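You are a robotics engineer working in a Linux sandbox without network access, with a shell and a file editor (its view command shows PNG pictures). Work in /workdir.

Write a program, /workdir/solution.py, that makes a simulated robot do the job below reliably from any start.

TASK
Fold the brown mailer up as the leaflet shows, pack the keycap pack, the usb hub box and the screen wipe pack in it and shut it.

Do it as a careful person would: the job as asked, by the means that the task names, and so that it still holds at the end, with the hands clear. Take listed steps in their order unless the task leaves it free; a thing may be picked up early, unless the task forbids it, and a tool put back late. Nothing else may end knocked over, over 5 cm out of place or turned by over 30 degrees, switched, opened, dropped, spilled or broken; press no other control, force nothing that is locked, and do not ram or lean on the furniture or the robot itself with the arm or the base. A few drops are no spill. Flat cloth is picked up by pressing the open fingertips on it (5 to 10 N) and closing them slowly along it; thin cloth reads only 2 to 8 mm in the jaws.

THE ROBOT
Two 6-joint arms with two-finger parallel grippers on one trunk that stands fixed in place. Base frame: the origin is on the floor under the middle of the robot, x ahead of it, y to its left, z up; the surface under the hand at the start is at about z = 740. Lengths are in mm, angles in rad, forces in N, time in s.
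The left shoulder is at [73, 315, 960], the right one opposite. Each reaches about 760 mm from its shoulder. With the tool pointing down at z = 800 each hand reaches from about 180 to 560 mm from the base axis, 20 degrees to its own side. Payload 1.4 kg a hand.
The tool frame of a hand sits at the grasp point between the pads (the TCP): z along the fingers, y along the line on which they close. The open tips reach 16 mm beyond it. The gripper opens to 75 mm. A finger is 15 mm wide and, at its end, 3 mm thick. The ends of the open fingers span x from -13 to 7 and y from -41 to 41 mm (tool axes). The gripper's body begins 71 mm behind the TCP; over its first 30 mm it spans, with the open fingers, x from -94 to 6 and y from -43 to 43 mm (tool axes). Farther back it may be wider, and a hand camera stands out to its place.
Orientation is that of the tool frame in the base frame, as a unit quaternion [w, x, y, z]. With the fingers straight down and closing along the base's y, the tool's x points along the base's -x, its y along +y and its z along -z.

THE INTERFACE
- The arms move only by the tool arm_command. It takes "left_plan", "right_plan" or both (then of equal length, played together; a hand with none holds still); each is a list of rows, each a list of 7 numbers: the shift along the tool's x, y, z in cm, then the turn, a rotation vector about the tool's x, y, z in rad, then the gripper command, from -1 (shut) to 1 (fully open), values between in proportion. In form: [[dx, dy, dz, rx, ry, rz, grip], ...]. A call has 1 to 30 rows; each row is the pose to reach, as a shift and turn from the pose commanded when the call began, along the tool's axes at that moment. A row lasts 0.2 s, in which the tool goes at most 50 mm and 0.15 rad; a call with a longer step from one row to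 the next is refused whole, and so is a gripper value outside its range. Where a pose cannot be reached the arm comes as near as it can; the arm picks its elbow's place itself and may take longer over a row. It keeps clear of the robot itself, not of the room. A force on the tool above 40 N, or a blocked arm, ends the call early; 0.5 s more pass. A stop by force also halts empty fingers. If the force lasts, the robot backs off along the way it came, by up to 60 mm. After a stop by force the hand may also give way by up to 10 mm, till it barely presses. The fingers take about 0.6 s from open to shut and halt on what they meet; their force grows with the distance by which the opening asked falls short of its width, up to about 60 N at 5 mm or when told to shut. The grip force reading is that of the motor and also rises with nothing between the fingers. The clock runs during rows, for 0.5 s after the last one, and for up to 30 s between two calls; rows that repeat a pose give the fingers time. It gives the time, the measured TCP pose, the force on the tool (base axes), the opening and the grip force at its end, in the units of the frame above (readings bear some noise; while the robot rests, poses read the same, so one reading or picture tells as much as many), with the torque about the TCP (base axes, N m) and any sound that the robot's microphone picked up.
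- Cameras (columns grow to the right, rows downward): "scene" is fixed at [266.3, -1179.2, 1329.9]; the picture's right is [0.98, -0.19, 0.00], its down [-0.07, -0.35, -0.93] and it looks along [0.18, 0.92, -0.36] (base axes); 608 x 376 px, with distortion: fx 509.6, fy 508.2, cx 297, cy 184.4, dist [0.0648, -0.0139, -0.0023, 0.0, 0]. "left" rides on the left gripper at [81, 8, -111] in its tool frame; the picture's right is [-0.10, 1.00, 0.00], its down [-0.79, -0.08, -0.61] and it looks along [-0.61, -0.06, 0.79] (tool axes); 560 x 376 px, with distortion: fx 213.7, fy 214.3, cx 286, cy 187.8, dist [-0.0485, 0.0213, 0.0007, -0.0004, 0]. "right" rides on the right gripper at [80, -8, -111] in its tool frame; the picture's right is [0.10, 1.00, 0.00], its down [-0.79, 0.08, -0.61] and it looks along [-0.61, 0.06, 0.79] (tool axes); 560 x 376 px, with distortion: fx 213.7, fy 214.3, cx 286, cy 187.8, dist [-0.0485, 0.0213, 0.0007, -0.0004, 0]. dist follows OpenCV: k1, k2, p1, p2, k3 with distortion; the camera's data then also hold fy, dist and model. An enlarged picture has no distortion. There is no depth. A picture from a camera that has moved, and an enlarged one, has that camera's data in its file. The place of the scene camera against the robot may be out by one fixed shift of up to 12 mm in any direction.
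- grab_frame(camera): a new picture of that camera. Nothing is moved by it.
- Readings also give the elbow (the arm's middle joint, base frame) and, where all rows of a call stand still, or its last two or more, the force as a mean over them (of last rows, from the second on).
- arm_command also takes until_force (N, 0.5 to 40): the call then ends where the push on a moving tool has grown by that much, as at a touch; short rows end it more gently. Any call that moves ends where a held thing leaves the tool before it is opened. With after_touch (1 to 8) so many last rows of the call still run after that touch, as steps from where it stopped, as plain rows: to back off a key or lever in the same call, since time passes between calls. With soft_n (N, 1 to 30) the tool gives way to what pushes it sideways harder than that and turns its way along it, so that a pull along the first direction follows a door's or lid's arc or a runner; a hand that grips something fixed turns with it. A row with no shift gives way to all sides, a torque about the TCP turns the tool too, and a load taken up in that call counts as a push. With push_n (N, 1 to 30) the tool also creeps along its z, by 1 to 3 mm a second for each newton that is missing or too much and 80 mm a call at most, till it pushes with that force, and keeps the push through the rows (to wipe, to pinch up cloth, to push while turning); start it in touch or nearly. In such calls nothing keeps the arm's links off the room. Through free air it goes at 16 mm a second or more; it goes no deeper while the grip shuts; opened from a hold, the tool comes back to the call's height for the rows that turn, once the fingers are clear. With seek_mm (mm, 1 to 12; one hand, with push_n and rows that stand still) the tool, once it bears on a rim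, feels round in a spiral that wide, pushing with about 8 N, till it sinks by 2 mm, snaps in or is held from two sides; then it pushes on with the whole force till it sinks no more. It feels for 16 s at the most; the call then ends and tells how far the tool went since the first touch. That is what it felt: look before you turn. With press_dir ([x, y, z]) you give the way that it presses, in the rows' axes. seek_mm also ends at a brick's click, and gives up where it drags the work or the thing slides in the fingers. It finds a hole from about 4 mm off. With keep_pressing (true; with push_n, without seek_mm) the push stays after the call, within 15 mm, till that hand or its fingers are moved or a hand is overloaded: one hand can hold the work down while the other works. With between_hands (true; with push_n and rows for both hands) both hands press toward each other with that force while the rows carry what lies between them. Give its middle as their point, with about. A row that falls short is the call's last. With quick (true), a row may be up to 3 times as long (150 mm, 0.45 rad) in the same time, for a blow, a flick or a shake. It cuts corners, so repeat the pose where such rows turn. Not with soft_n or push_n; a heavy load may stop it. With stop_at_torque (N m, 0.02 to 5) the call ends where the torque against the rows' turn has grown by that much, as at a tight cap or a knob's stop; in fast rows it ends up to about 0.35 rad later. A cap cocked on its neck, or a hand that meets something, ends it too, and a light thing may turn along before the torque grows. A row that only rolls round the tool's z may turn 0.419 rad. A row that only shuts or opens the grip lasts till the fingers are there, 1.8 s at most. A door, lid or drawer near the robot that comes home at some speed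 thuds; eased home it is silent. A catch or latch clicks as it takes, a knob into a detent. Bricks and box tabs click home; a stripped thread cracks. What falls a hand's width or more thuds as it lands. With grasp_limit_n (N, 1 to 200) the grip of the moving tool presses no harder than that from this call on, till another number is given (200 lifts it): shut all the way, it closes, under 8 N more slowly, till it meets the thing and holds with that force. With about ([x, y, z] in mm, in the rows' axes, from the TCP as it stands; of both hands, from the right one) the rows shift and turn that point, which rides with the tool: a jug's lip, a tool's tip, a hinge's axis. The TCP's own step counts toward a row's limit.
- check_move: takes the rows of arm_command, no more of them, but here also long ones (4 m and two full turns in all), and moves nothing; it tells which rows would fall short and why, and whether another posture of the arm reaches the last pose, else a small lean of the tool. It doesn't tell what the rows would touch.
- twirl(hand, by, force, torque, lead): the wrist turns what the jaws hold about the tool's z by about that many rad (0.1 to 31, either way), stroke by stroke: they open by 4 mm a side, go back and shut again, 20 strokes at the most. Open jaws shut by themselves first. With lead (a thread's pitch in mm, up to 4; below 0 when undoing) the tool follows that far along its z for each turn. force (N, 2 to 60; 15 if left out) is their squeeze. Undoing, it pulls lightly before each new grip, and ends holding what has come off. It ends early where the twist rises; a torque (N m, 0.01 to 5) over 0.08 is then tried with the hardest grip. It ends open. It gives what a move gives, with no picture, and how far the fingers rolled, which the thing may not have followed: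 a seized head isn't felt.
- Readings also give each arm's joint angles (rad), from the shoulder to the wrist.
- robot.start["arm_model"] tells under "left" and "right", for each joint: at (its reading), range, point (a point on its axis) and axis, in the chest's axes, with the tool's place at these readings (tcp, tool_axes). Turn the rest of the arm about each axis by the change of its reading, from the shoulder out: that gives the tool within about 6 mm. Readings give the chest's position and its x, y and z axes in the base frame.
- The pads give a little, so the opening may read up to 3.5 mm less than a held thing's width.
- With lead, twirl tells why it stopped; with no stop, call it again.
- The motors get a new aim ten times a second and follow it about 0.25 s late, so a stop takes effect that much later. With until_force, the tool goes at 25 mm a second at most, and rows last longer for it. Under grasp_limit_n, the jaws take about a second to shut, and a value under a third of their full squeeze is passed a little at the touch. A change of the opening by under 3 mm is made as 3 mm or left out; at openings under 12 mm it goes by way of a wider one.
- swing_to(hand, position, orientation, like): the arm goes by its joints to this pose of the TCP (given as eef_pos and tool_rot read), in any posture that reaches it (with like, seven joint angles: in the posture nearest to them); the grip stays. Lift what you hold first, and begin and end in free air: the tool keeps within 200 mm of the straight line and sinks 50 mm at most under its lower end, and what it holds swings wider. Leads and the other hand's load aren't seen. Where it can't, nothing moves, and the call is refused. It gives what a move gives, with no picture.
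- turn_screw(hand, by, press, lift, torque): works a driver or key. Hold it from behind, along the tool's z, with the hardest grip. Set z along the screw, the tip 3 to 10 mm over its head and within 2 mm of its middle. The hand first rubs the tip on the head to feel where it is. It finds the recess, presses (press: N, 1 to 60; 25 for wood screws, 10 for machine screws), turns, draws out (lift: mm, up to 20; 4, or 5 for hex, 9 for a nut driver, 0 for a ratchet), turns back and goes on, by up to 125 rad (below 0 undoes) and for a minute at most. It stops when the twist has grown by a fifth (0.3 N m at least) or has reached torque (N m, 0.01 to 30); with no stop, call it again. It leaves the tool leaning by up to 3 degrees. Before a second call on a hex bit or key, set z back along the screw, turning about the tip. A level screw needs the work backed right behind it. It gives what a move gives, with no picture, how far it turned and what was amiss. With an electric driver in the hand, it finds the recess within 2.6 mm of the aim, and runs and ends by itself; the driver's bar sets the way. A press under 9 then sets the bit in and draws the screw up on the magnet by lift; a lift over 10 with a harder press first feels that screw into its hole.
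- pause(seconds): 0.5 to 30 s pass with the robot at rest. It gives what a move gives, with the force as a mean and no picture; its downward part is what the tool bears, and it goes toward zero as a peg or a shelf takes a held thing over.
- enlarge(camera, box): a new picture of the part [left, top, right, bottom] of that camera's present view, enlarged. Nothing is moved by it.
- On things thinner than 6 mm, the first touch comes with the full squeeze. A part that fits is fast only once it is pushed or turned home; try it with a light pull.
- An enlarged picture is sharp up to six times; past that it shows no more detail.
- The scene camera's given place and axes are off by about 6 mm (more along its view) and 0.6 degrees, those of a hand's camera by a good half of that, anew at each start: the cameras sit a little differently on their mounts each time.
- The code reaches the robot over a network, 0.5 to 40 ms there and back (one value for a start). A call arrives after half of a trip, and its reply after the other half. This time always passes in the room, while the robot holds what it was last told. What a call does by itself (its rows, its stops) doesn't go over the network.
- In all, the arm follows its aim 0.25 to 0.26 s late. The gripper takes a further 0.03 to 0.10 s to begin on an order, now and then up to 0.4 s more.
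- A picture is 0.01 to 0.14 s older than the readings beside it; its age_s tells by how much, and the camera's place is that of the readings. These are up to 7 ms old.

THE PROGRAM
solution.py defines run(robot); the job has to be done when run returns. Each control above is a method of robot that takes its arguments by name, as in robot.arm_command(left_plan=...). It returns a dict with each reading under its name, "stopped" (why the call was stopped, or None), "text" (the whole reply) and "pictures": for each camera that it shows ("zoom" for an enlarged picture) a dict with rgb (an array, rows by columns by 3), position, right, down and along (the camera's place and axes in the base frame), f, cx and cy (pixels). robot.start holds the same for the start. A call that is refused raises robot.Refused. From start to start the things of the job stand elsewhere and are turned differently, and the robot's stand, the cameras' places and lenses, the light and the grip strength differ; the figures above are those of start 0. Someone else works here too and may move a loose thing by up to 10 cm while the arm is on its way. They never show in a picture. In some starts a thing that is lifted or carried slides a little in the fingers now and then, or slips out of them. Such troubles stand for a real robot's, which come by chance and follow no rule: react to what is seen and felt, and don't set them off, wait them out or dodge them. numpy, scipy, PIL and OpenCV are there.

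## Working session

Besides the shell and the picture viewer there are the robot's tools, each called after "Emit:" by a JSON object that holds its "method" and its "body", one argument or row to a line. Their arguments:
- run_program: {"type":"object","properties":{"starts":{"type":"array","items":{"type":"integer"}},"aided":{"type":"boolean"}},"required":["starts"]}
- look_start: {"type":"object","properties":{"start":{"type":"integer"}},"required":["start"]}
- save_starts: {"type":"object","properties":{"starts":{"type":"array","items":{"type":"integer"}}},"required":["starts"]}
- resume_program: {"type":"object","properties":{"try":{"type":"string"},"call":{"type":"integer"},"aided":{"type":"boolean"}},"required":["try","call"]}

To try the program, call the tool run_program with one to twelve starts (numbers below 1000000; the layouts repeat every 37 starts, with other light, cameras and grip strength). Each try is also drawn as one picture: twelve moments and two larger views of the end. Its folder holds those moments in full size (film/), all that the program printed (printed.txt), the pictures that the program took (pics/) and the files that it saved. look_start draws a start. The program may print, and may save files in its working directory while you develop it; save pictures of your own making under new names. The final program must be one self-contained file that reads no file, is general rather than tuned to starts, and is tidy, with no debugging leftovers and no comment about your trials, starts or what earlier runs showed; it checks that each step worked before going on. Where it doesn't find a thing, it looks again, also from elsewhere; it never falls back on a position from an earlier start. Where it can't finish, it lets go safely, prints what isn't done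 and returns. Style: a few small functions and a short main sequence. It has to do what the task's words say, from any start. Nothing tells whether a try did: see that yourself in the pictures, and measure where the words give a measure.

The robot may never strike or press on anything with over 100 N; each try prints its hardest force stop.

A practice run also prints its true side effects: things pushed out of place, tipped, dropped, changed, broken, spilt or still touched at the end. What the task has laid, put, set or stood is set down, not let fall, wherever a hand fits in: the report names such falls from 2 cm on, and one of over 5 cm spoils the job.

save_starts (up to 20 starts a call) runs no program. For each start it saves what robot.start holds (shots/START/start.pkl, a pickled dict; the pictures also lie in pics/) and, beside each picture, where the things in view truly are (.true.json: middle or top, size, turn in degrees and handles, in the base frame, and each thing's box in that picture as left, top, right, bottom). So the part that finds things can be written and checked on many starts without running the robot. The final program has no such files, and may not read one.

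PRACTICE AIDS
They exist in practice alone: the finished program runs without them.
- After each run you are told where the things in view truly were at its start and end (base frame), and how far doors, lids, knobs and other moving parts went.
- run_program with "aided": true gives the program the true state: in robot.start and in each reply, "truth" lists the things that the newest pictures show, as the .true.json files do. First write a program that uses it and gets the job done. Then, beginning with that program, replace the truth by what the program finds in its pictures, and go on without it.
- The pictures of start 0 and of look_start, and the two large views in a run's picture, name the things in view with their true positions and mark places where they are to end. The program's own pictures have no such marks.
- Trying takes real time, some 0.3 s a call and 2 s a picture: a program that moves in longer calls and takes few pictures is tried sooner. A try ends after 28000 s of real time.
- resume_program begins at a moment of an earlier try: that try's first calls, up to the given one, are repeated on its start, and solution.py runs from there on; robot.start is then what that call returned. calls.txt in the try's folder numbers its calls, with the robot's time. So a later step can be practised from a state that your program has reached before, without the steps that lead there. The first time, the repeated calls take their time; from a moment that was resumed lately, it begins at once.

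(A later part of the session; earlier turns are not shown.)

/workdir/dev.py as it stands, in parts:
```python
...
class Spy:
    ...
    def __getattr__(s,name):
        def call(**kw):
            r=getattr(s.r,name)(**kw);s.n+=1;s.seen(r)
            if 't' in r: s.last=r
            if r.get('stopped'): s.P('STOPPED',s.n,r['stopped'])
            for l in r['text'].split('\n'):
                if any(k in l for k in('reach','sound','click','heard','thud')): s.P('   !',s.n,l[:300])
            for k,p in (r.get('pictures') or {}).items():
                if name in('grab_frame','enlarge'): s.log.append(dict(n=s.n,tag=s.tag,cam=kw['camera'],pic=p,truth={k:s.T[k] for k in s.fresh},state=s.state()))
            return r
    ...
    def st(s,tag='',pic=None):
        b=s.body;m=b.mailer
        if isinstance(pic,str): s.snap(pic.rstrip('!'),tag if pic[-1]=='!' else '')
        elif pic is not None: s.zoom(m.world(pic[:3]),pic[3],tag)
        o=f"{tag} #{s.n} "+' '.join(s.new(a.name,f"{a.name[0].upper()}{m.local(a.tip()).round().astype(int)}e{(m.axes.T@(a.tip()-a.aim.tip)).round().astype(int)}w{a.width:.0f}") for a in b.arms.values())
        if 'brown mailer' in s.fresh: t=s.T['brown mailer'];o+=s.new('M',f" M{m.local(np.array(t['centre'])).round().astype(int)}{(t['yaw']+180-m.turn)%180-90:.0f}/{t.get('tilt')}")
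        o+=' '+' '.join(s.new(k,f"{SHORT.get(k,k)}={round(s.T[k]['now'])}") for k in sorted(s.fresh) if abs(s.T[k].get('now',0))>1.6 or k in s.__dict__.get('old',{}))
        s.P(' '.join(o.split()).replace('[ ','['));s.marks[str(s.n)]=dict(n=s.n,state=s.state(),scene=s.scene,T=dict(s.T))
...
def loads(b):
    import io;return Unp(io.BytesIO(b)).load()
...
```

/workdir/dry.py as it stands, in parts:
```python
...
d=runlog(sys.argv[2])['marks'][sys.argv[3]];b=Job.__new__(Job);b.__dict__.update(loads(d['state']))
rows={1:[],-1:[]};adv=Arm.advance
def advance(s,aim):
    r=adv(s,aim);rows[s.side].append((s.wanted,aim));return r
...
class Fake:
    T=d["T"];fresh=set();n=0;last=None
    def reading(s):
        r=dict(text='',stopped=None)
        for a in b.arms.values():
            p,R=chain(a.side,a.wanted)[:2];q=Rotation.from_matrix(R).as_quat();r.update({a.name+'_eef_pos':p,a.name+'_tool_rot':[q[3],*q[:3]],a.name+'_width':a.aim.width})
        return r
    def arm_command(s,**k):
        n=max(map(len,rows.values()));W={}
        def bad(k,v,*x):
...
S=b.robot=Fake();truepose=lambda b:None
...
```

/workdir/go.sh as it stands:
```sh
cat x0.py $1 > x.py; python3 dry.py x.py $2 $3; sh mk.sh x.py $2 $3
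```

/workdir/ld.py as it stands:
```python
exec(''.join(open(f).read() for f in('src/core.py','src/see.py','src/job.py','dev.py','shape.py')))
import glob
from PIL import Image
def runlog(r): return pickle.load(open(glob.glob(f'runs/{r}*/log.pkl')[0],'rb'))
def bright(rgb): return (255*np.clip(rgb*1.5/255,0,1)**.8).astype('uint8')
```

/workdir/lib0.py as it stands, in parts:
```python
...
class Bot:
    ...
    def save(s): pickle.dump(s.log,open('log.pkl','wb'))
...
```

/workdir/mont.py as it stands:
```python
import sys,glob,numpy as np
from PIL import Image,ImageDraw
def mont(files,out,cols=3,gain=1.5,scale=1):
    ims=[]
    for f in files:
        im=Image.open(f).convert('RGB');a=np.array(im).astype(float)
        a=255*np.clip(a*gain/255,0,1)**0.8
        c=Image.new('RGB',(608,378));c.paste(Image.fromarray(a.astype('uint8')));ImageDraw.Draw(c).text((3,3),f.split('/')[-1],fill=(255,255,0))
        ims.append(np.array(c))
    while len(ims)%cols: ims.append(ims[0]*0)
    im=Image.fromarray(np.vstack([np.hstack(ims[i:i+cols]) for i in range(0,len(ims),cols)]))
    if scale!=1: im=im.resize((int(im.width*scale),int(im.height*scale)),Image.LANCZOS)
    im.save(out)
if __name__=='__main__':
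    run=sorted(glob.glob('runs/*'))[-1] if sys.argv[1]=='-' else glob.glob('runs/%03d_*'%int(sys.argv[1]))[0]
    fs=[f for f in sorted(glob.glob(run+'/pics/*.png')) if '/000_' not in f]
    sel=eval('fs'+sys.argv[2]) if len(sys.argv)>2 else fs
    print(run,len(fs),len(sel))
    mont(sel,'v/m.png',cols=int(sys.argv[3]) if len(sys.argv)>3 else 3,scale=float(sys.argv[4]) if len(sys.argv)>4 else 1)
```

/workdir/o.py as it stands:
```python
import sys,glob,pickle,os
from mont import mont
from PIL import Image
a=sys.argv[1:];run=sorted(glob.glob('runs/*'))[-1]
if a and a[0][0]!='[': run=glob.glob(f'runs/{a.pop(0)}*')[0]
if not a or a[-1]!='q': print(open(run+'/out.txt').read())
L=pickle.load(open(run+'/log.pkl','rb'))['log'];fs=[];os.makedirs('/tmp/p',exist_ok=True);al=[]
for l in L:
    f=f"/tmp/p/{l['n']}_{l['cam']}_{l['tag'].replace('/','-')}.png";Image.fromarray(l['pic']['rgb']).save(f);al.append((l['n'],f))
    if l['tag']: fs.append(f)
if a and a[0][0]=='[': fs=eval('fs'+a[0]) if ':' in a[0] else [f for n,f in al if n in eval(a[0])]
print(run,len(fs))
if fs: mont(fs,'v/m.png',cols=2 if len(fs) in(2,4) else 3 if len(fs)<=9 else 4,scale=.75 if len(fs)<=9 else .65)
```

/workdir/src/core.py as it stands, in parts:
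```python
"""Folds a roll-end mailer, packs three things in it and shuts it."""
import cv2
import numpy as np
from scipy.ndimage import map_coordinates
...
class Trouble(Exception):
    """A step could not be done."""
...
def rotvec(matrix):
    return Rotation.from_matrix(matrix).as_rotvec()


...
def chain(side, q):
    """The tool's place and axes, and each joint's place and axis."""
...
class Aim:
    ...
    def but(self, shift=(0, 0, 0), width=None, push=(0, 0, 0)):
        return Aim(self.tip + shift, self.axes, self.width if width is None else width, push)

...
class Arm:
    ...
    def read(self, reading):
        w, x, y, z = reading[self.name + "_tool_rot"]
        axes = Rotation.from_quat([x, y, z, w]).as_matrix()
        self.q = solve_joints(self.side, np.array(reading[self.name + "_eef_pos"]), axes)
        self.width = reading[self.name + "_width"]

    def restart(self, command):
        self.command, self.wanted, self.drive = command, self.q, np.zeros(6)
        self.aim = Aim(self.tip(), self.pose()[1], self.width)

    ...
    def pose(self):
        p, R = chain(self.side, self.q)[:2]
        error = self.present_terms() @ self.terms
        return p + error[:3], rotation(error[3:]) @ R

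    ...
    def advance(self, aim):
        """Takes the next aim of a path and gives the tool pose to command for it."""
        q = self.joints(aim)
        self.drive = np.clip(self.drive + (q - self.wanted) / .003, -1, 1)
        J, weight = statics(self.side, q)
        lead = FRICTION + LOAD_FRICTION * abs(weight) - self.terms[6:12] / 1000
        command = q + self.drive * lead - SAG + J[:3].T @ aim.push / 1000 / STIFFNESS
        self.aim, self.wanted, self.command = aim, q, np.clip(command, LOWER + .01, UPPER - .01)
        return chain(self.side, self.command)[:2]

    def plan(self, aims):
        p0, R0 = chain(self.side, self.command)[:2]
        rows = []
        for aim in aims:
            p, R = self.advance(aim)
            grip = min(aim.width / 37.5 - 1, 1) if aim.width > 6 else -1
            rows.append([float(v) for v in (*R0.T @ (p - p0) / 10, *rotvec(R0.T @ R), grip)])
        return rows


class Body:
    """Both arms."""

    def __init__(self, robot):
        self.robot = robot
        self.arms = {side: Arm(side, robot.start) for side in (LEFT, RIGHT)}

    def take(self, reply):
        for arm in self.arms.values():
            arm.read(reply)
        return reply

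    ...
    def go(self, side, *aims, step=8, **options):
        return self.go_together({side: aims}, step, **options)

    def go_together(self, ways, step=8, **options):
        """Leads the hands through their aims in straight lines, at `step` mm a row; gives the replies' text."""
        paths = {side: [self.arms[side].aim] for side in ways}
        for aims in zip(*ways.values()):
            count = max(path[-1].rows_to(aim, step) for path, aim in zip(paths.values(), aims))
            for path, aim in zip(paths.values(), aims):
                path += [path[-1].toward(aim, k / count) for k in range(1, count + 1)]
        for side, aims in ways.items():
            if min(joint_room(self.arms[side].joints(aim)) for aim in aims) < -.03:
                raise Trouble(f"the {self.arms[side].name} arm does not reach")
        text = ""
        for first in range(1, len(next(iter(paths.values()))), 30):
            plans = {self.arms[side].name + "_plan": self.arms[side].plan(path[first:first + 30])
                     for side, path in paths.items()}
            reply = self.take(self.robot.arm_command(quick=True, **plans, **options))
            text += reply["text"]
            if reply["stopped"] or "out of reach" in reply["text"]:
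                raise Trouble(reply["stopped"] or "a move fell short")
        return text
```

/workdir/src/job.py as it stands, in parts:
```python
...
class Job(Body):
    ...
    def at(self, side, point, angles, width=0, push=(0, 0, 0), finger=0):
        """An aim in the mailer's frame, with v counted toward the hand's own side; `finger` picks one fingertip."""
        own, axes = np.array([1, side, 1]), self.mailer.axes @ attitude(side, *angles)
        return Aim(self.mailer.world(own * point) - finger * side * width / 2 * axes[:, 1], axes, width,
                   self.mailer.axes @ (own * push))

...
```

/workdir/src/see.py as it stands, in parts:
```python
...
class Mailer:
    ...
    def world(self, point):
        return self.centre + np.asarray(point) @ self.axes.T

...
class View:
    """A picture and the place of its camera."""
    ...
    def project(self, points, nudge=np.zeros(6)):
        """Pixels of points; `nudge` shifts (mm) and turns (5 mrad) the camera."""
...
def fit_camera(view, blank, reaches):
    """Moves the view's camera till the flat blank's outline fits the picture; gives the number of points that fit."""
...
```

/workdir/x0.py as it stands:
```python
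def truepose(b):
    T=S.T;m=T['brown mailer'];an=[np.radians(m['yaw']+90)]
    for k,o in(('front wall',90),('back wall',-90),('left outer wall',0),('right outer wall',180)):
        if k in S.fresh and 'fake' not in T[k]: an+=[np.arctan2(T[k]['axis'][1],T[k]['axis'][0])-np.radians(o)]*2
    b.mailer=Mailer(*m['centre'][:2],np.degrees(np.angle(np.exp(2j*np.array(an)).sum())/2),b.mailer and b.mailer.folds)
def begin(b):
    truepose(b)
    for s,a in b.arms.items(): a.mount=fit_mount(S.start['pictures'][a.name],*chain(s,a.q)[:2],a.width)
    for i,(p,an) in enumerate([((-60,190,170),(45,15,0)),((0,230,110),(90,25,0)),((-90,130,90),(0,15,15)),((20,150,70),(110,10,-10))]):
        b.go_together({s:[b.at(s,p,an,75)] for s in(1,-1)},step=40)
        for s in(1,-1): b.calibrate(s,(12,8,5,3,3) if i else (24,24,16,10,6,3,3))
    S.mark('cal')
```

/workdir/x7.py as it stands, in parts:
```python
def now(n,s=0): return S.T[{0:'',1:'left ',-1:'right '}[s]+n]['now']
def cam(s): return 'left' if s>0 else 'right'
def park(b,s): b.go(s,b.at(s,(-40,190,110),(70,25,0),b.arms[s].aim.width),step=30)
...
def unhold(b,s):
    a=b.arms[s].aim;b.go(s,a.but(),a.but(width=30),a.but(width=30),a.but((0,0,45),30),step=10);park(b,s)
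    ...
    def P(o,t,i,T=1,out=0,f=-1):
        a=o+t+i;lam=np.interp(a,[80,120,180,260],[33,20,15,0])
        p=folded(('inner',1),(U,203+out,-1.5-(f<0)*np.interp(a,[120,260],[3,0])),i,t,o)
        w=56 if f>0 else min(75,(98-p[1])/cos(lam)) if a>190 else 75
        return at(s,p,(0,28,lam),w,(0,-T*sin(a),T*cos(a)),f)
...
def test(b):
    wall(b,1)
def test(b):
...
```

Emit:
{"method": "resume_program", "body": {
  "try": "032_start14",
  "call": 186,
  "aided": true
}}

```text
start 14: the program ran to its end; ended at 450 s after 3 calls; force stops 0; side effects: parcel front is still touched; parcel left side is still touched; parcel left inner is still touched; picture: runs/033_start14/film.png
truly, at the start (base frame, mm): brown mailer middle [391.0, -1.0, 741.0], turned -85.0 degrees; keycap pack middle [450.0, 319.0, 749.0], turned -15.0 degrees; brown mailer inside top [395.0, -1.0, 743.0], turned -85.0 degrees; usb hub box middle [552.0, 203.0, 749.0], turned -135.0 degrees; screen wipe pack middle [459.0, -332.0, 748.0], turned -82.0 degrees; brown mailer right front ear middle [314.0, -123.0, 741.0], turned to -0.0 degrees (shut 90.0, open 0.0); brown mailer right outer wall middle [402.0, -126.0, 741.0], turned to -0.0 degrees (shut 90.0, open 0.0); brown mailer front wall middle [304.0, -9.0, 741.0], turned to -0.0 degrees (shut 90.0, open 0.0); brown mailer right wall top middle [404.0, -161.0, 741.0], turned to 0.0 degrees (shut 90.0, open 0.0); brown mailer right inner wall middle [407.0, -195.0, 741.0], turned to 0.0 degrees (shut 90.0, open 0.0); brown mailer right back ear middle [487.0, -109.0, 741.0], turned to 0.0 degrees (shut 90.0, open 0.0); brown mailer back wall middle [479.0, 6.0, 741.0], turned to -0.0 degrees (shut 90.0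, open 0.0); brown mailer left front ear middle [295.0, 106.0, 741.0], turned to -0.0 degrees (shut 90.0, open 0.0); brown mailer left outer wall middle [381.0, 123.0, 741.0], turned to -0.0 degrees (shut 90.0, open 0.0); brown mailer right lid wing middle [574.0, -92.0, 741.0], turned to 0.0 degrees (shut 90.0, open 0.0); brown mailer left wall top middle [378.0, 158.0, 741.0], turned to 0.0 degrees (shut 90.0, open 0.0)
truly, at the end (base frame, mm): brown mailer middle [387.0, -3.0, 741.0], turned -84.0 degrees; keycap pack middle [450.0, 319.0, 749.0], turned -15.0 degrees; brown mailer inside top [391.0, -3.0, 743.0], turned -84.0 degrees; usb hub box middle [552.0, 203.0, 749.0], turned -135.0 degrees; screen wipe pack middle [459.0, -332.0, 748.0], turned -82.0 degrees; brown mailer left inner wall middle [378.0, 75.0, 775.0], turned to 72.4 degrees (shut 90.0, open 0.0); brown mailer left outer wall middle [377.0, 90.0, 773.0], turned to 89.1 degrees (shut 90.0, open 0.0); brown mailer left front ear middle [346.0, 83.0, 772.0], turned to 89.5 degrees (shut 90.0, open 0.0); brown mailer left wall top middle [377.0, 87.0, 804.0], turned to 91.1 degrees (shut 90.0, open 0.0); brown mailer left back ear middle [411.0, 90.0, 774.0], turned to 89.4 degrees (shut 90.0, open 0.0); brown mailer right front ear middle [365.0, -105.0, 772.0], turned to 67.9 degrees (shut 90.0, open 0.0); brown mailer front wall middle [331.0, -9.0, 773.0], turned to 90.3 degrees (shut 90.0, open 0.0); brown mailer right outer wall middle [401.0, -127.0, 742.0], turned to 0.1 degrees (shut 90.0, open 0.0); brown mailer right back ear middle [435.0, -100.0, 774.0], turned to 63.1 degrees (shut 90.0, open 0.0); brown mailer back wall middle [446.0, 3.0, 773.0], turned to 84.8 degrees (shut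 90.0, open 0.0); brown mailer left lid wing middle [441.0, 109.0, 859.0], turned to 1.4 degrees (shut 90.0, open 0.0)
truly, parts that move: brown mailer right front ear turns from 90 (shut) to 0 (open) degrees: -0 at the start, -0 to 67.9 on the way, 67.9 at the end; brown mailer right outer wall turns from 90 (shut) to 0 (open) degrees: -0 at the start, -0 to 0.1 on the way, 0.1 at the end; brown mailer front wall turns from 90 (shut) to 0 (open) degrees: -0 at the start, -0 to 90.3 on the way, 90.3 at the end; brown mailer right wall top turns from 90 (shut) to 0 (open) degrees: 0 at the start, -0.3 to 0 on the way, -0.3 at the end; brown mailer right inner wall turns from 90 (shut) to 0 (open) degrees: 0 at the start, 0 to 0 on the way, 0 at the end; brown mailer right back ear turns from 90 (shut) to 0 (open) degrees: 0 at the start, 0 to 63.1 on the way, 63.1 at the end; brown mailer back wall turns from 90 (shut) to 0 (open) degrees: -0 at the start, -0 to 87.4 on the way, 84.8 at the end; brown mailer left front ear turns from 90 (shut) to 0 (open) degrees: -0 at the start, -0 to 90.1 on the way, 89.5 at the end
```

```bash
cd /workdir && python3 o.py
```

```text
low #187 L[-2 80 12]e[3 1 2]w36 R[-58 -55 46]e[-2 0 1]w2 M[-2 1 2]0/0 B=84 F=90 lbe=89 lfe=89 li=64 lo=89 lt=91 rbe=63 rfe=68
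STOPPED 188 stopped in row 2 (left hand): the held thing left the tool; the commanded pose is now the measured one
Traceback (most recent call last):
  File "solution.py", line 528, in run
    S.body=b;test(b)
             ~~~~^^^
  File "solution.py", line 588, in test
    b.go(s,Q(70,10,27),Q(70,10,27),step=5);S.st('27')
    ~~~~^^^^^^^^^^^^^^^^^^^^^^^^^^^^^^^^^^
  File "solution.py", line 228, in go
    return self.go_together({side: aims}, step, **options)
           ~~~~~~~~~~~~~~~~^^^^^^^^^^^^^^^^^^^^^^^^^^^^^^^
  File "solution.py", line 247, in go_together
    raise Trouble(reply["stopped"] or "a move fell short")
sol.Trouble: stopped in row 2 (left hand): the held thing left the tool; the commanded pose is now the measured one

fail #189 L[-2 84 12]e[3 1 2]w27 R[-57 -53 48]e[-1 2 3]w2 M[-2 1 1]0/0 B=85 lfe=90 li=72

runs/033_start14 1
```

```bash
cd /workdir && python3 - <<'E'
s=open('src/core.py').read()
a=s.index('    def plan(self, aims):');b=s.index('class Body:')
s=s[:a]+'''    def rows(self, commands):
        """The rows for these joint angles and openings, from the pose that was sent last."""
        p0, R0 = chain(self.side, self.sent)[:2]
        rows = []
        for self.sent, width in commands:
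            p, R = chain(self.side, self.sent)[:2]
            grip = min(width / 37.5 - 1, 1) if width > 6 else -1
            rows.append([float(v) for v in (*R0.T @ (p - p0) / 10, *rotvec(R0.T @ R), grip)])
        return rows


'''+s[b:]
s=s.replace('''        """Takes the next aim of a path and gives the tool pose to command for it."""''','''        """Takes the next aim of a path and gives the joint angles and the opening to command for it."""''')
s=s.replace("        return chain(self.side, self.command)[:2]\n","        return self.command, aim.width\n")
s=s.replace("self.command, self.wanted, self.drive = command, self.q, np.zeros(6)","self.command, self.sent, self.wanted, self.drive = command, command, self.q, np.zeros(6)")
a=s.index('        text = ""\n')
s=s[:a]+'''        count = len(next(iter(paths.values()))) - 1
        return self.play({arm: [arm.advance(aim) for aim in paths[side][1:]] if side in paths
                          else [(arm.command, arm.aim.width)] * count for side, arm in self.arms.items()}, count, options)

    def play(self, commands, count, options):
        """Sends the commands. A stop for card that slid off a finger is no reason not to go on."""
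        text, done = "", 0
        while done < count:
            plans = {arm.name + "_plan": arm.rows(each[done:done + 30]) for arm, each in commands.items()}
            reply = self.take(self.robot.arm_command(quick=True, **plans, **options))
            text += reply["text"]
            if not reply["stopped"] and "out of reach" not in reply["text"]:
                done += 30
                continue
            for arm in self.arms.values():
                arm.sent = arm.q
            slid = re.search(r"row (\\d+).*left the tool", reply["stopped"] or "")
            if not slid or text.count("left the tool") > 8:
                raise Trouble(reply["stopped"] or "a move fell short")
            done += int(slid[1]) - 1
        return text
'''
s=s.replace("import cv2\n","import re\n\nimport cv2\n")
open('src/core.py','w').write(s)
s=open('dev.py').read()
s=s.replace("        S.body=b;test(b)","        for a in b.arms.values(): a.__dict__.setdefault('sent',a.command)\n        S.body=b;test(b)")
open('dev.py','w').write(s)
s=open('dry.py').read()
s=s.replace("rows={1:[],-1:[]}","[a.__dict__.setdefault('sent',a.command) for a in b.arms.values()]\nrows={1:[],-1:[]}").replace("last=None","last=dict(text='',t=0)")
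open('dry.py','w').write(s)
E
cat >> x7.py <<'E'
    b.go(s,a.but((0,0,70),40),step=12);S.st('up');park(b,s);S.st('done',[0,0,40,100]);unhold(b,-1);S.st('free',[0,0,40,100])
E
sh go.sh x7.py 032 186 | grep -v 'front ear'
```

```text
runs/032_start14/log.pkl 186
```

Emit:
{"method": "resume_program", "body": {
  "try": "032_start14",
  "call": 186,
  "aided": true
}}

```text
start 14: the program ran to its end; ended at 463 s after 16 calls; force stops 0; side effects: none; picture: runs/034_start14/film.png
truly, at the start (base frame, mm): brown mailer middle [391.0, -1.0, 741.0], turned -85.0 degrees; keycap pack middle [450.0, 319.0, 749.0], turned -15.0 degrees; brown mailer inside top [395.0, -1.0, 743.0], turned -85.0 degrees; usb hub box middle [552.0, 203.0, 749.0], turned -135.0 degrees; screen wipe pack middle [459.0, -332.0, 748.0], turned -82.0 degrees; brown mailer right front ear middle [314.0, -123.0, 741.0], turned to -0.0 degrees (shut 90.0, open 0.0); brown mailer right outer wall middle [402.0, -126.0, 741.0], turned to -0.0 degrees (shut 90.0, open 0.0); brown mailer front wall middle [304.0, -9.0, 741.0], turned to -0.0 degrees (shut 90.0, open 0.0); brown mailer right wall top middle [404.0, -161.0, 741.0], turned to 0.0 degrees (shut 90.0, open 0.0); brown mailer right inner wall middle [407.0, -195.0, 741.0], turned to 0.0 degrees (shut 90.0, open 0.0); brown mailer right back ear middle [487.0, -109.0, 741.0], turned to 0.0 degrees (shut 90.0, open 0.0); brown mailer back wall middle [479.0, 6.0, 741.0], turned to -0.0 degrees (shut 90.0, open 0.0); brown mailer left front ear middle [295.0, 106.0, 741.0], turned to -0.0 degrees (shut 90.0, open 0.0); brown mailer left outer wall middle [381.0, 123.0, 741.0], turned to -0.0 degrees (shut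 90.0, open 0.0); brown mailer right lid wing middle [574.0, -92.0, 741.0], turned to 0.0 degrees (shut 90.0, open 0.0); brown mailer left wall top middle [378.0, 158.0, 741.0], turned to 0.0 degrees (shut 90.0, open 0.0)
truly, at the end (base frame, mm): brown mailer middle [387.0, -3.0, 741.0], turned -84.0 degrees; keycap pack middle [450.0, 319.0, 749.0], turned -15.0 degrees; brown mailer inside top [391.0, -3.0, 743.0], turned -84.0 degrees; usb hub box middle [552.0, 203.0, 749.0], turned -135.0 degrees; screen wipe pack middle [459.0, -332.0, 748.0], turned -82.0 degrees; brown mailer left wall top middle [373.0, 128.0, 794.0], turned to 51.0 degrees (shut 90.0, open 0.0); brown mailer left inner wall middle [376.0, 98.0, 807.0], turned to 60.2 degrees (shut 90.0, open 0.0); brown mailer right inner wall middle [408.0, -196.0, 742.0], turned to 0.3 degrees (shut 90.0, open 0.0); brown mailer right wall top middle [404.0, -162.0, 742.0], turned to -0.3 degrees (shut 90.0, open 0.0); brown mailer left outer wall middle [375.0, 109.0, 766.0], turned to 51.4 degrees (shut 90.0, open 0.0); brown mailer right front ear middle [364.0, -106.0, 772.0], turned to 67.9 degrees (shut 90.0, open 0.0); brown mailer left front ear middle [345.0, 83.0, 772.0], turned to 89.3 degrees (shut 90.0, open 0.0); brown mailer left lid wing middle [442.0, 109.0, 859.0], turned to 1.4 degrees (shut 90.0, open 0.0); brown mailer right lid wing middle [465.0, -101.0, 859.0], turned to 0.0 degrees (shut 90.0, open 0.0); brown mailer right outer wall middle [401.0, -127.0, 742.0], turned to 0.1 degrees (shut 90.0, open 0.0); brown mailer right back ear middle [435.0, -100.0, 774.0], turned to 63.1 degrees (shut 90.0, open 0.0)
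truly, parts that move: brown mailer right front ear turns from 90 (shut) to 0 (open) degrees: -0 at the start, -0 to 67.9 on the way, 67.9 at the end; brown mailer right outer wall turns from 90 (shut) to 0 (open) degrees: -0 at the start, -0 to 0.1 on the way, 0.1 at the end; brown mailer front wall turns from 90 (shut) to 0 (open) degrees: -0 at the start, -0 to 90.3 on the way, 88.3 at the end; brown mailer right wall top turns from 90 (shut) to 0 (open) degrees: 0 at the start, -0.3 to 0 on the way, -0.3 at the end; brown mailer right inner wall turns from 90 (shut) to 0 (open) degrees: 0 at the start, 0 to 0.3 on the way, 0.3 at the end; brown mailer right back ear turns from 90 (shut) to 0 (open) degrees: 0 at the start, 0 to 63.1 on the way, 63.1 at the end; brown mailer back wall turns from 90 (shut) to 0 (open) degrees: -0 at the start, -0 to 84.7 on the way, 84.5 at the end; brown mailer left front ear turns from 90 (shut) to 0 (open) degrees: -0 at the start, -0 to 89.6 on the way, 89.3 at the end
```

```bash
cd /workdir && python3 o.py
```

```text
low #187 L[-1 81 14]e[4 1 4]w35 R[-58 -55 46]e[-2 0 1]w2 M[-2 1 1]0/0 B=84 F=90 lbe=90 lfe=90 li=64 lo=90 lt=92 rbe=63 rfe=68
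27 #188 L[-1 85 14]e[4 1 4]w26 B=85 li=75 lt=88
STOPPED 189 stopped in row 2 (left hand): the held thing left the tool; the commanded pose is now the measured one
21 #190 L[-1 87 15]e[4 1 4]w20 R[-59 -55 45]e[-2 0 0]w2 M[-2 1 2]0/0 li=93 lt=77
STOPPED 191 stopped in row 2 (left hand): the held thing left the tool; the commanded pose is now the measured one
15 #192 L[0 90 15]e[5 2 3]w14 R[-59 -56 44]e[-3 -1 -1]w2 li=106 lt=70
squeeze #194 L[-1 91 15]e[4 1 2]w9 M[-2 1 1]0/0 li=112 lt=68
t: 454.4
left_eef_pos: [368.0, 80.5, 769.4]
left_tool_rot: [0.247, -0.048, 0.968, -0.005]
left_contact_force: [4.1, -4.1, -0.4]
left_mean force: [4.34, -4.21, -0.21]
left_wrist_torque: [0.02, -0.1, 0.19]
left_width: 8.6
left_finger_force: 33.7
left_joint angles: [0.684, 0.501, 0.0, 2.143, 0.106, 1.89, 0.719]
left_elbow: [174.0, 206.9, 1192.0]
right_eef_pos: [336.1, -81.1, 791.3]
right_tool_rot: [-0.17, 0.697, -0.656, -0.235]
right_contact_force: [-2.1, -4.5, 26.4]
right_mean force: [-2.42, -3.62, 25.54]
right_wrist_torque: [0.22, -0.21, -0.04]
right_width: 2.4
right_finger_force: 51.9
right_joint angles: [0.515, 0.452, 0.0, 2.107, 0.372, 1.018, -1.056]
right_elbow: [177.9, -233.2, 1198.0]
left joints allow a turn about the tool's z of: [2.793, -1.222]
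right joints allow a turn about the tool's z of: [3.316, -0.873]
chest position: [-0.3, 0.0, 959.9]
chest axes: [[1.0, 0.0, 0.0003], [0.0, 1.0, 0.0], [-0.0003, 0.0, 1.0]]
open #196 L[0 87 16]e[5 -3 3]w30 lbe=89 lfe=89 li=95 lo=89 lt=69
up #197 L[-5 88 82]e[0 -2 -1]w40 M[-2 1 2]0/0 B=84 lbe=82 li=60 lo=52 lt=51
done #199 L[-36 194 110]e[4 4 0]w40 lo=51
free #202 L[-39 192 110]e[1 2 0]w40 R[-41 -190 108]e[-1 0 -2]w30 M[-2 1 1]0/0 F=88

runs/034_start14 4
```

```bash
cd /workdir && cat x6.py > x7.py && cat >> x7.py <<'E'
def test(b):
    s=1;a=b.arms[s].aim
    b.go(s,a,a,a,grasp_limit_n=10);S.st('light',cam(-s));S.P(S.last['left_finger_force'],S.last['right_finger_force'])
    for f in(5,10,15,20): b.go(s,a.but((0,0,-4),push=(0,0,-f)));S.st(f'f{f}')
    b.go(s,a.but((0,0,-4)),*[a.but(width=30)]*3,grasp_limit_n=200);S.st('open',cam(s)+'!')
    b.go(s,a.but((0,0,70),40),step=12);S.st('up');park(b,s);S.st('done',[0,0,40,100])
E
sh go.sh x7.py 034 194 | grep -v 'front ear'
```

```text
Traceback (most recent call last):
  File "/workdir/dry.py", line 55, in <module>
    DRY=True;test(b)
             ~~~~^^^
  File "x", line 56, in test
KeyError: 'left_finger_force'
runs/034_start14/log.pkl 194
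```

Emit:
{"method": "resume_program", "body": {
  "try": "034_start14",
  "call": 194,
  "aided": true
}}

```text
start 14: the program ran to its end; ended at 464 s after 11 calls; force stops 0; side effects: parcel front is still touched; picture: runs/035_start14/film.png
truly, at the start (base frame, mm): brown mailer middle [391.0, -1.0, 741.0], turned -85.0 degrees; keycap pack middle [450.0, 319.0, 749.0], turned -15.0 degrees; brown mailer inside top [395.0, -1.0, 743.0], turned -85.0 degrees; usb hub box middle [552.0, 203.0, 749.0], turned -135.0 degrees; screen wipe pack middle [459.0, -332.0, 748.0], turned -82.0 degrees; brown mailer right front ear middle [314.0, -123.0, 741.0], turned to -0.0 degrees (shut 90.0, open 0.0); brown mailer right outer wall middle [402.0, -126.0, 741.0], turned to -0.0 degrees (shut 90.0, open 0.0); brown mailer front wall middle [304.0, -9.0, 741.0], turned to -0.0 degrees (shut 90.0, open 0.0); brown mailer right wall top middle [404.0, -161.0, 741.0], turned to 0.0 degrees (shut 90.0, open 0.0); brown mailer right inner wall middle [407.0, -195.0, 741.0], turned to 0.0 degrees (shut 90.0, open 0.0); brown mailer right back ear middle [487.0, -109.0, 741.0], turned to 0.0 degrees (shut 90.0, open 0.0); brown mailer back wall middle [479.0, 6.0, 741.0], turned to -0.0 degrees (shut 90.0, open 0.0); brown mailer left front ear middle [295.0, 106.0, 741.0], turned to -0.0 degrees (shut 90.0, open 0.0); brown mailer left outer wall middle [381.0, 123.0, 741.0], turned to -0.0 degrees (shut 90.0, open 0.0); brown mailer right lid wing middle [574.0, -92.0, 741.0], turned to 0.0 degrees (shut 90.0, open 0.0); brown mailer left wall top middle [378.0, 158.0, 741.0], turned to 0.0 degrees (shut 90.0, open 0.0)
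truly, at the end (base frame, mm): brown mailer middle [387.0, -3.0, 742.0], turned -84.0 degrees; keycap pack middle [450.0, 319.0, 749.0], turned -15.0 degrees; usb hub box middle [552.0, 203.0, 749.0], turned -135.0 degrees; screen wipe pack middle [459.0, -332.0, 748.0], turned -82.0 degrees; brown mailer right front ear middle [365.0, -106.0, 771.0], turned to 67.8 degrees (shut 90.0, open 0.0); brown mailer front wall middle [331.0, -9.0, 773.0], turned to 90.6 degrees (shut 90.0, open 0.0); brown mailer right outer wall middle [400.0, -128.0, 742.0], turned to 0.1 degrees (shut 90.0, open 0.0); brown mailer left wall top middle [373.0, 128.0, 794.0], turned to 50.8 degrees (shut 90.0, open 0.0); brown mailer right back ear middle [435.0, -100.0, 774.0], turned to 63.1 degrees (shut 90.0, open 0.0); brown mailer left inner wall middle [376.0, 97.0, 804.0], turned to 64.7 degrees (shut 90.0, open 0.0); brown mailer right wall top middle [404.0, -162.0, 742.0], turned to -0.3 degrees (shut 90.0, open 0.0); brown mailer left outer wall middle [375.0, 109.0, 766.0], turned to 51.4 degrees (shut 90.0, open 0.0); brown mailer back wall middle [446.0, 3.0, 773.0], turned to 84.5 degrees (shut 90.0, open 0.0); brown mailer left lid wing middle [442.0, 108.0, 859.0], turned to 1.4 degrees (shut 90.0, open 0.0); brown mailer left front ear middle [346.0, 83.0, 771.0], turned to 89.3 degrees (shut 90.0, open 0.0); brown mailer right lid wing middle [465.0, -101.0, 859.0], turned to 0.0 degrees (shut 90.0, open 0.0)
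truly, parts that move: brown mailer right front ear turns from 90 (shut) to 0 (open) degrees: -0 at the start, -0 to 67.9 on the way, 67.8 at the end; brown mailer right outer wall turns from 90 (shut) to 0 (open) degrees: -0 at the start, -0 to 0.1 on the way, 0.1 at the end; brown mailer front wall turns from 90 (shut) to 0 (open) degrees: -0 at the start, -0 to 90.6 on the way, 90.6 at the end; brown mailer right wall top turns from 90 (shut) to 0 (open) degrees: 0 at the start, -0.3 to 0 on the way, -0.3 at the end; brown mailer right inner wall turns from 90 (shut) to 0 (open) degrees: 0 at the start, 0 to 0 on the way, 0 at the end; brown mailer right back ear turns from 90 (shut) to 0 (open) degrees: 0 at the start, 0 to 63.1 on the way, 63.1 at the end; brown mailer back wall turns from 90 (shut) to 0 (open) degrees: -0 at the start, -0 to 84.7 on the way, 84.5 at the end; brown mailer left front ear turns from 90 (shut) to 0 (open) degrees: -0 at the start, -0 to 89.6 on the way, 89.3 at the end
```

```bash
cd /workdir && python3 o.py
```

```text
light #196 L[0 91 15]e[5 2 2]w9 R[-59 -56 35]e[-2 -1 -10]w3 M[-2 0 2]0/0 B=85 F=91 lbe=90 lfe=90 li=112 lo=90 lt=69 rbe=63 rfe=68
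33.8 12.7
f5 #197 L[-1 92 14]e[4 2 5]w9 M[-2 0 1]0/0
f10 #198 L[0 91 13]e[5 1 4]w9 li=111
f15 #199 L[-1 90 12]e[4 1 3]w9
f20 #200 L[-4 94 8]e[1 4 -1]w9
open #202 L[0 89 15]e[5 0 2]w30 R[-59 -56 35]e[-2 -1 -10]w2 M[-2 0 2]0/0 lbe=89 li=99 lo=89
up #203 L[-4 89 83]e[1 -1 0]w40 M[-2 1 2]0/0 B=84 lbe=82 lfe=89 li=65 lo=52 lt=51
done #205 L[-35 192 109]e[5 2 -1]w40 lo=51

runs/035_start14 2
```

```bash
cd /workdir && python3 - <<'E'
s=open('src/core.py').read()
s=s.replace('''            plans = {arm.name + "_plan": arm.rows(each[done:done + 30]) for arm, each in commands.items()}''','''            plans = {arm.name + "_plan": arm.rows(commands.get(arm, [(arm.command, arm.aim.width)] * count)[done:done + 30])
                     for arm in self.arms.values() if arm in commands or arm.sent is not arm.command}''')
a=s.index('        count = len(next(iter(paths');b=s.index('    def play')
s=s[:a]+'''        return self.play({arm: [arm.advance(aim) for aim in paths[side][1:]]
                          for side, arm in self.arms.items() if side in paths}, options)

'''+s[b:]
s=s.replace("def play(self, commands, count, options)","def play(self, commands, options)").replace('''text, done = "", 0''','''text, done, count = "", 0, max(map(len, commands.values()))''')
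open('src/core.py','w').write(s)
from ld import *
L=runlog('017')['log'];out=[]
for l in L[:8]:
    st=loads(l['state']);side=1 if l['cam']=='left' else -1;arm=st['arms'][side];v=View(l['pic']);p,R=arm.pose();v.eye,v.axes=p+R@arm.mount[0],R@arm.mount[1]
    m=st['mailer'];fit_camera(v,m,(24,16,10,6,3,3))
    U,V=np.meshgrid(np.arange(-60,60,.2),np.arange(78,98,.2)*side);px=v.project(m.world(np.stack([U,V,U*0+3],-1))).astype('f4')
    im=bright(cv2.remap(l['pic']['rgb'],px[...,0],px[...,1],cv2.INTER_CUBIC))
    for y in(80,85,90,95): im[int((y-78)*5),::6]=(255,0,0)
    for x in range(-50,60,10): im[::6,(x+60)*5]=(0,0,255)
    out.append(im)
Image.fromarray(np.hstack([np.vstack(out[:4]),np.vstack(out[4:])])).save('v/s.png')
E
```

```text
(no output)
```

View /workdir/v/s.png

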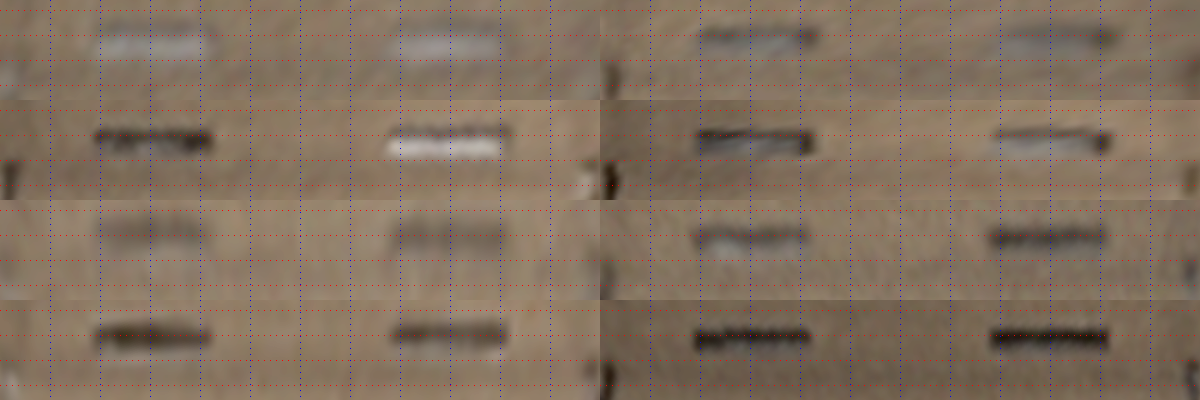

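View /workdir/v/m.png

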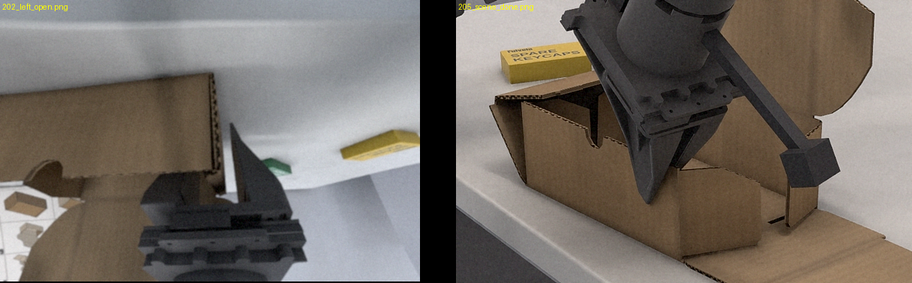

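```bash
cd /workdir && cat x6.py > x7.py && cat >> x7.py <<'E'
def test(b):
    s=1;a=b.arms[s].aim
    b.go(s,a,a,a,grasp_limit_n=10);S.st('light',cam(-s));S.P(S.last.get('left_finger_force'),S.last.get('right_finger_force'))
    for f in(4,8,12): b.go(s,a.but((0,0,-4),push=(0,0,-f)));S.st(f'f{f}')
    if now('wall top',s)<80:
        b.go(s,*[a.but(width=17)]*3,grasp_limit_n=200)
        def Q(z,w,f=0): return b.at(s,(20,89,z),(0,45,0),w,(0,0,-f))
        b.go(s,a.but((0,0,12),17),Q(25,17))
        for z in(20,16,12,8): b.go(s,Q(z,17));S.st(f'z{z}')
        b.go(s,Q(8,17,10));S.st('press',cam(s)+'!');b.go(s,*[Q(8,0,10)]*4);S.st('shut');a=Q(14,0)
    b.go(s,a.but((0,0,-4)),*[a.but(width=30)]*3,grasp_limit_n=200);S.st('open',cam(s)+'!')
    b.go(s,a.but((0,0,70),40),step=12);S.st('up');park(b,s);S.st('done',[0,0,40,100])
E
sh go.sh x7.py 034 194 | grep -v 'front ear'
```

```text
[252, 57] 1 {'panel': (-1.0, 'finger', ('back ear', 1), 1, 0)}
[252, 62] 1 {'panel': (2.0, 'finger', ('back ear', 1), 1, 0)}
[252, 64] 4 {'panel': (-1.0, 'finger', ('back ear', 1), 1, 0)}runs/034_start14/log.pkl 194
```

Emit:
{"method": "resume_program", "body": {
  "try": "034_start14",
  "call": 194,
  "aided": true
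}}

```text
start 14: the program ran to its end; ended at 471 s after 19 calls; force stops 0; side effects: parcel front is still touched; picture: runs/036_start14/film.png
truly, at the start (base frame, mm): brown mailer middle [391.0, -1.0, 741.0], turned -85.0 degrees; keycap pack middle [450.0, 319.0, 749.0], turned -15.0 degrees; brown mailer inside top [395.0, -1.0, 743.0], turned -85.0 degrees; usb hub box middle [552.0, 203.0, 749.0], turned -135.0 degrees; screen wipe pack middle [459.0, -332.0, 748.0], turned -82.0 degrees; brown mailer right front ear middle [314.0, -123.0, 741.0], turned to -0.0 degrees (shut 90.0, open 0.0); brown mailer right outer wall middle [402.0, -126.0, 741.0], turned to -0.0 degrees (shut 90.0, open 0.0); brown mailer front wall middle [304.0, -9.0, 741.0], turned to -0.0 degrees (shut 90.0, open 0.0); brown mailer right wall top middle [404.0, -161.0, 741.0], turned to 0.0 degrees (shut 90.0, open 0.0); brown mailer right inner wall middle [407.0, -195.0, 741.0], turned to 0.0 degrees (shut 90.0, open 0.0); brown mailer right back ear middle [487.0, -109.0, 741.0], turned to 0.0 degrees (shut 90.0, open 0.0); brown mailer back wall middle [479.0, 6.0, 741.0], turned to -0.0 degrees (shut 90.0, open 0.0); brown mailer left front ear middle [295.0, 106.0, 741.0], turned to -0.0 degrees (shut 90.0, open 0.0); brown mailer left outer wall middle [381.0, 123.0, 741.0], turned to -0.0 degrees (shut 90.0, open 0.0); brown mailer right lid wing middle [574.0, -92.0, 741.0], turned to 0.0 degrees (shut 90.0, open 0.0); brown mailer left wall top middle [378.0, 158.0, 741.0], turned to 0.0 degrees (shut 90.0, open 0.0)
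truly, at the end (base frame, mm): brown mailer middle [387.0, -3.0, 742.0], turned -84.0 degrees; keycap pack middle [450.0, 319.0, 749.0], turned -15.0 degrees; usb hub box middle [552.0, 203.0, 749.0], turned -135.0 degrees; screen wipe pack middle [459.0, -332.0, 748.0], turned -82.0 degrees; brown mailer right front ear middle [365.0, -105.0, 771.0], turned to 67.8 degrees (shut 90.0, open 0.0); brown mailer front wall middle [331.0, -9.0, 773.0], turned to 90.4 degrees (shut 90.0, open 0.0); brown mailer right outer wall middle [401.0, -127.0, 742.0], turned to 0.1 degrees (shut 90.0, open 0.0); brown mailer right back ear middle [435.0, -100.0, 774.0], turned to 63.1 degrees (shut 90.0, open 0.0); brown mailer left wall top middle [378.0, 87.0, 806.0], turned to 69.4 degrees (shut 90.0, open 0.0); brown mailer right wall top middle [404.0, -162.0, 742.0], turned to -0.3 degrees (shut 90.0, open 0.0); brown mailer back wall middle [446.0, 3.0, 773.0], turned to 84.6 degrees (shut 90.0, open 0.0); brown mailer left lid wing middle [442.0, 109.0, 859.0], turned to 1.4 degrees (shut 90.0, open 0.0); brown mailer left front ear middle [347.0, 83.0, 771.0], turned to 89.5 degrees (shut 90.0, open 0.0); brown mailer left outer wall middle [377.0, 90.0, 773.0], turned to 89.9 degrees (shut 90.0, open 0.0); brown mailer right lid wing middle [465.0, -101.0, 859.0], turned to 0.0 degrees (shut 90.0, open 0.0); brown mailer left inner wall middle [378.0, 83.0, 776.0], turned to 109.2 degrees (shut 90.0, open 0.0)
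truly, parts that move: brown mailer right front ear turns from 90 (shut) to 0 (open) degrees: -0 at the start, -0 to 67.9 on the way, 67.8 at the end; brown mailer right outer wall turns from 90 (shut) to 0 (open) degrees: -0 at the start, -0 to 0.1 on the way, 0.1 at the end; brown mailer front wall turns from 90 (shut) to 0 (open) degrees: -0 at the start, -0 to 90.4 on the way, 90.4 at the end; brown mailer right wall top turns from 90 (shut) to 0 (open) degrees: 0 at the start, -0.3 to 0 on the way, -0.3 at the end; brown mailer right inner wall turns from 90 (shut) to 0 (open) degrees: 0 at the start, 0 to 0 on the way, 0 at the end; brown mailer right back ear turns from 90 (shut) to 0 (open) degrees: 0 at the start, 0 to 63.1 on the way, 63.1 at the end; brown mailer back wall turns from 90 (shut) to 0 (open) degrees: -0 at the start, -0 to 84.7 on the way, 84.6 at the end; brown mailer left front ear turns from 90 (shut) to 0 (open) degrees: -0 at the start, -0 to 89.9 on the way, 89.5 at the end
```

```bash
cd /workdir && python3 o.py
```

```text
light #196 L[0 92 15]e[5 2 2]w9 R[-59 -55 44]e[-3 0 -1]w2 M[-2 1 1]0/0 B=85 F=90 lbe=90 lfe=90 li=112 lo=90 lt=68 rbe=63 rfe=68
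33.3 51.7
f4 #197 L[0 92 14]e[5 3 5]w9
f8 #198 L[0 92 13]e[5 2 4]w9
f12 #199 L[0 91 13]e[5 2 4]w9 lt=69
z20 #202 L[13 88 19]e[-7 -1 -1]w17 lbe=89 li=100 lo=89 lt=73
z16 #203 L[15 88 18]e[-5 -1 2]w17
z12 #204 L[17 88 16]e[-3 -1 4]w17
z8 #205 L[17 88 16]e[-3 -1 8]w17 R[-59 -55 43]e[-3 0 -2]w2 lo=90
press #207 L[18 88 16]e[-2 -1 8]w17
shut #208 L[18 91 16]e[-2 2 8]w9 lbe=90 li=110 lt=70
open #210 L[19 88 19]e[-1 -1 5]w30 M[-2 1 2]0/0 li=109 lt=69
up #211 L[22 87 86]e[2 -2 2]w38
done #213 L[-34 190 109]e[6 0 -1]w38

runs/036_start14 3
```

```bash
cd /workdir && ls runs/036_start14; tail -22 runs/036_start14/calls.txt | cut -c1-220; cat runs/036_start14/*.json 2>/dev/null | head -c 1500; python3 -c "
import json,glob
for t in json.load(open(glob.glob('shots/14/pics/*scene.true.json')[0])):
    if any(k in t['name'] for k in('left inner','right inner','wall top','tuck','mailer lid','right lid')) or t['name']=='brown mailer': print(t)"
```

```text
calls.txt
film
film.png
log.pkl
out.txt
pics
printed.txt
solution.py
192 453.0 s arm_command
193 454.4 s arm_command
194 454.4 s grab_frame
195 455.5 s arm_command
196 455.5 s grab_frame
197 456.3 s arm_command
198 457.0 s arm_command
199 457.7 s arm_command
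200 458.8 s arm_command
201 460.6 s arm_command
202 461.4 s arm_command
203 462.1 s arm_command
204 462.8 s arm_command
205 463.6 s arm_command
206 464.3 s arm_command
207 464.3 s grab_frame
208 465.8 s arm_command
209 467.2 s arm_command
210 467.2 s grab_frame
211 468.9 s arm_command
212 470.9 s arm_command
213 470.9 s enlargeTraceback (most recent call last):
  File "<string>", line 4, in <module>
    if any(k in t['name'] for k in('left inner','right inner','wall top','tuck','mailer lid','right lid')) or t['name']=='brown mailer': print(t)
       ~~~^^^^^^^^^^^^^^^^^^^^^^^^^^^^^^^^^^^^^^^^^^^^^^^^^^^^^^^^^^^^^^^^^^^^^^^^^^^^^^^^^^^^^^^^^^^^^^^^
  File "<string>", line 4, in <genexpr>
    if any(k in t['name'] for k in('left inner','right inner','wall top','tuck','mailer lid','right lid')) or t['name']=='brown mailer': print(t)
                ~^^^^^^^^
TypeError: string indices must be integers, not 'str'
```

View /workdir/v/m.png

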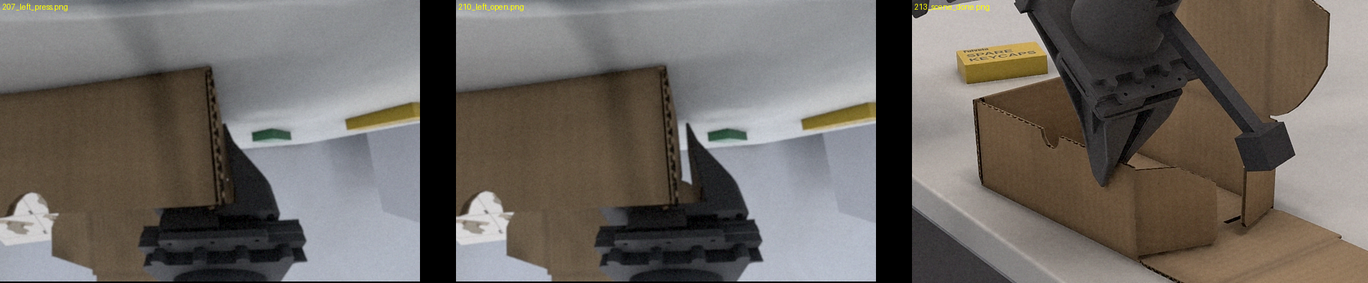

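```bash
cd /workdir && python3 - <<'E'
s=open('dev.py').read()
s=s.replace("if any(k in l for k in('reach','sound','click','heard','thud')):","if name=='arm_command' and l.strip() and not l.startswith(('t:','left_','right_','left joints','right joints','chest','stopped','truth')):")
open('dev.py','w').write(s)
E
cat x6.py > x7.py && cat >> x7.py <<'E'
def test(b):
    s=1;unhold(b,-1);b.go(-1,b.at(-1,(0,10,60),(90,20,0),75),step=30);S.st('look','right!');S.tag='z';S.enlarge(camera='right',box=[200,60,360,170]);park(b,-1)
    def Q(z,f=0): return b.at(s,(-2,89,z),(90,20,0),0,(0,0,-f))
    b.go(s,Q(100),step=30);b.go(s,Q(71))
    for f in(5,10,15,20,25): b.go(s,Q(70,f));S.st(f'f{f}')
    b.go(s,Q(71),Q(100));park(b,1);b.go(-1,b.at(-1,(0,10,60),(90,20,0),75),step=30);S.st('look','right!');S.tag='z';S.enlarge(camera='right',box=[200,60,360,170])
    S.P(S.T['left inner wall'],S.T['left wall top'])
E
sh go.sh x7.py 036 213 | grep -v 'front ear'
```

```text
[252, 55] 7 {'panel': (-5.0, 'knob', 'tuck', -1, 6)}
[252, 15] 7 {'panel': (3.0, 'knob', 'tuck', -1, 0)}
[252, 59] 7 {'panel': (-5.0, 'knob', 'tuck', -1, 6)}runs/036_start14/log.pkl 213
```

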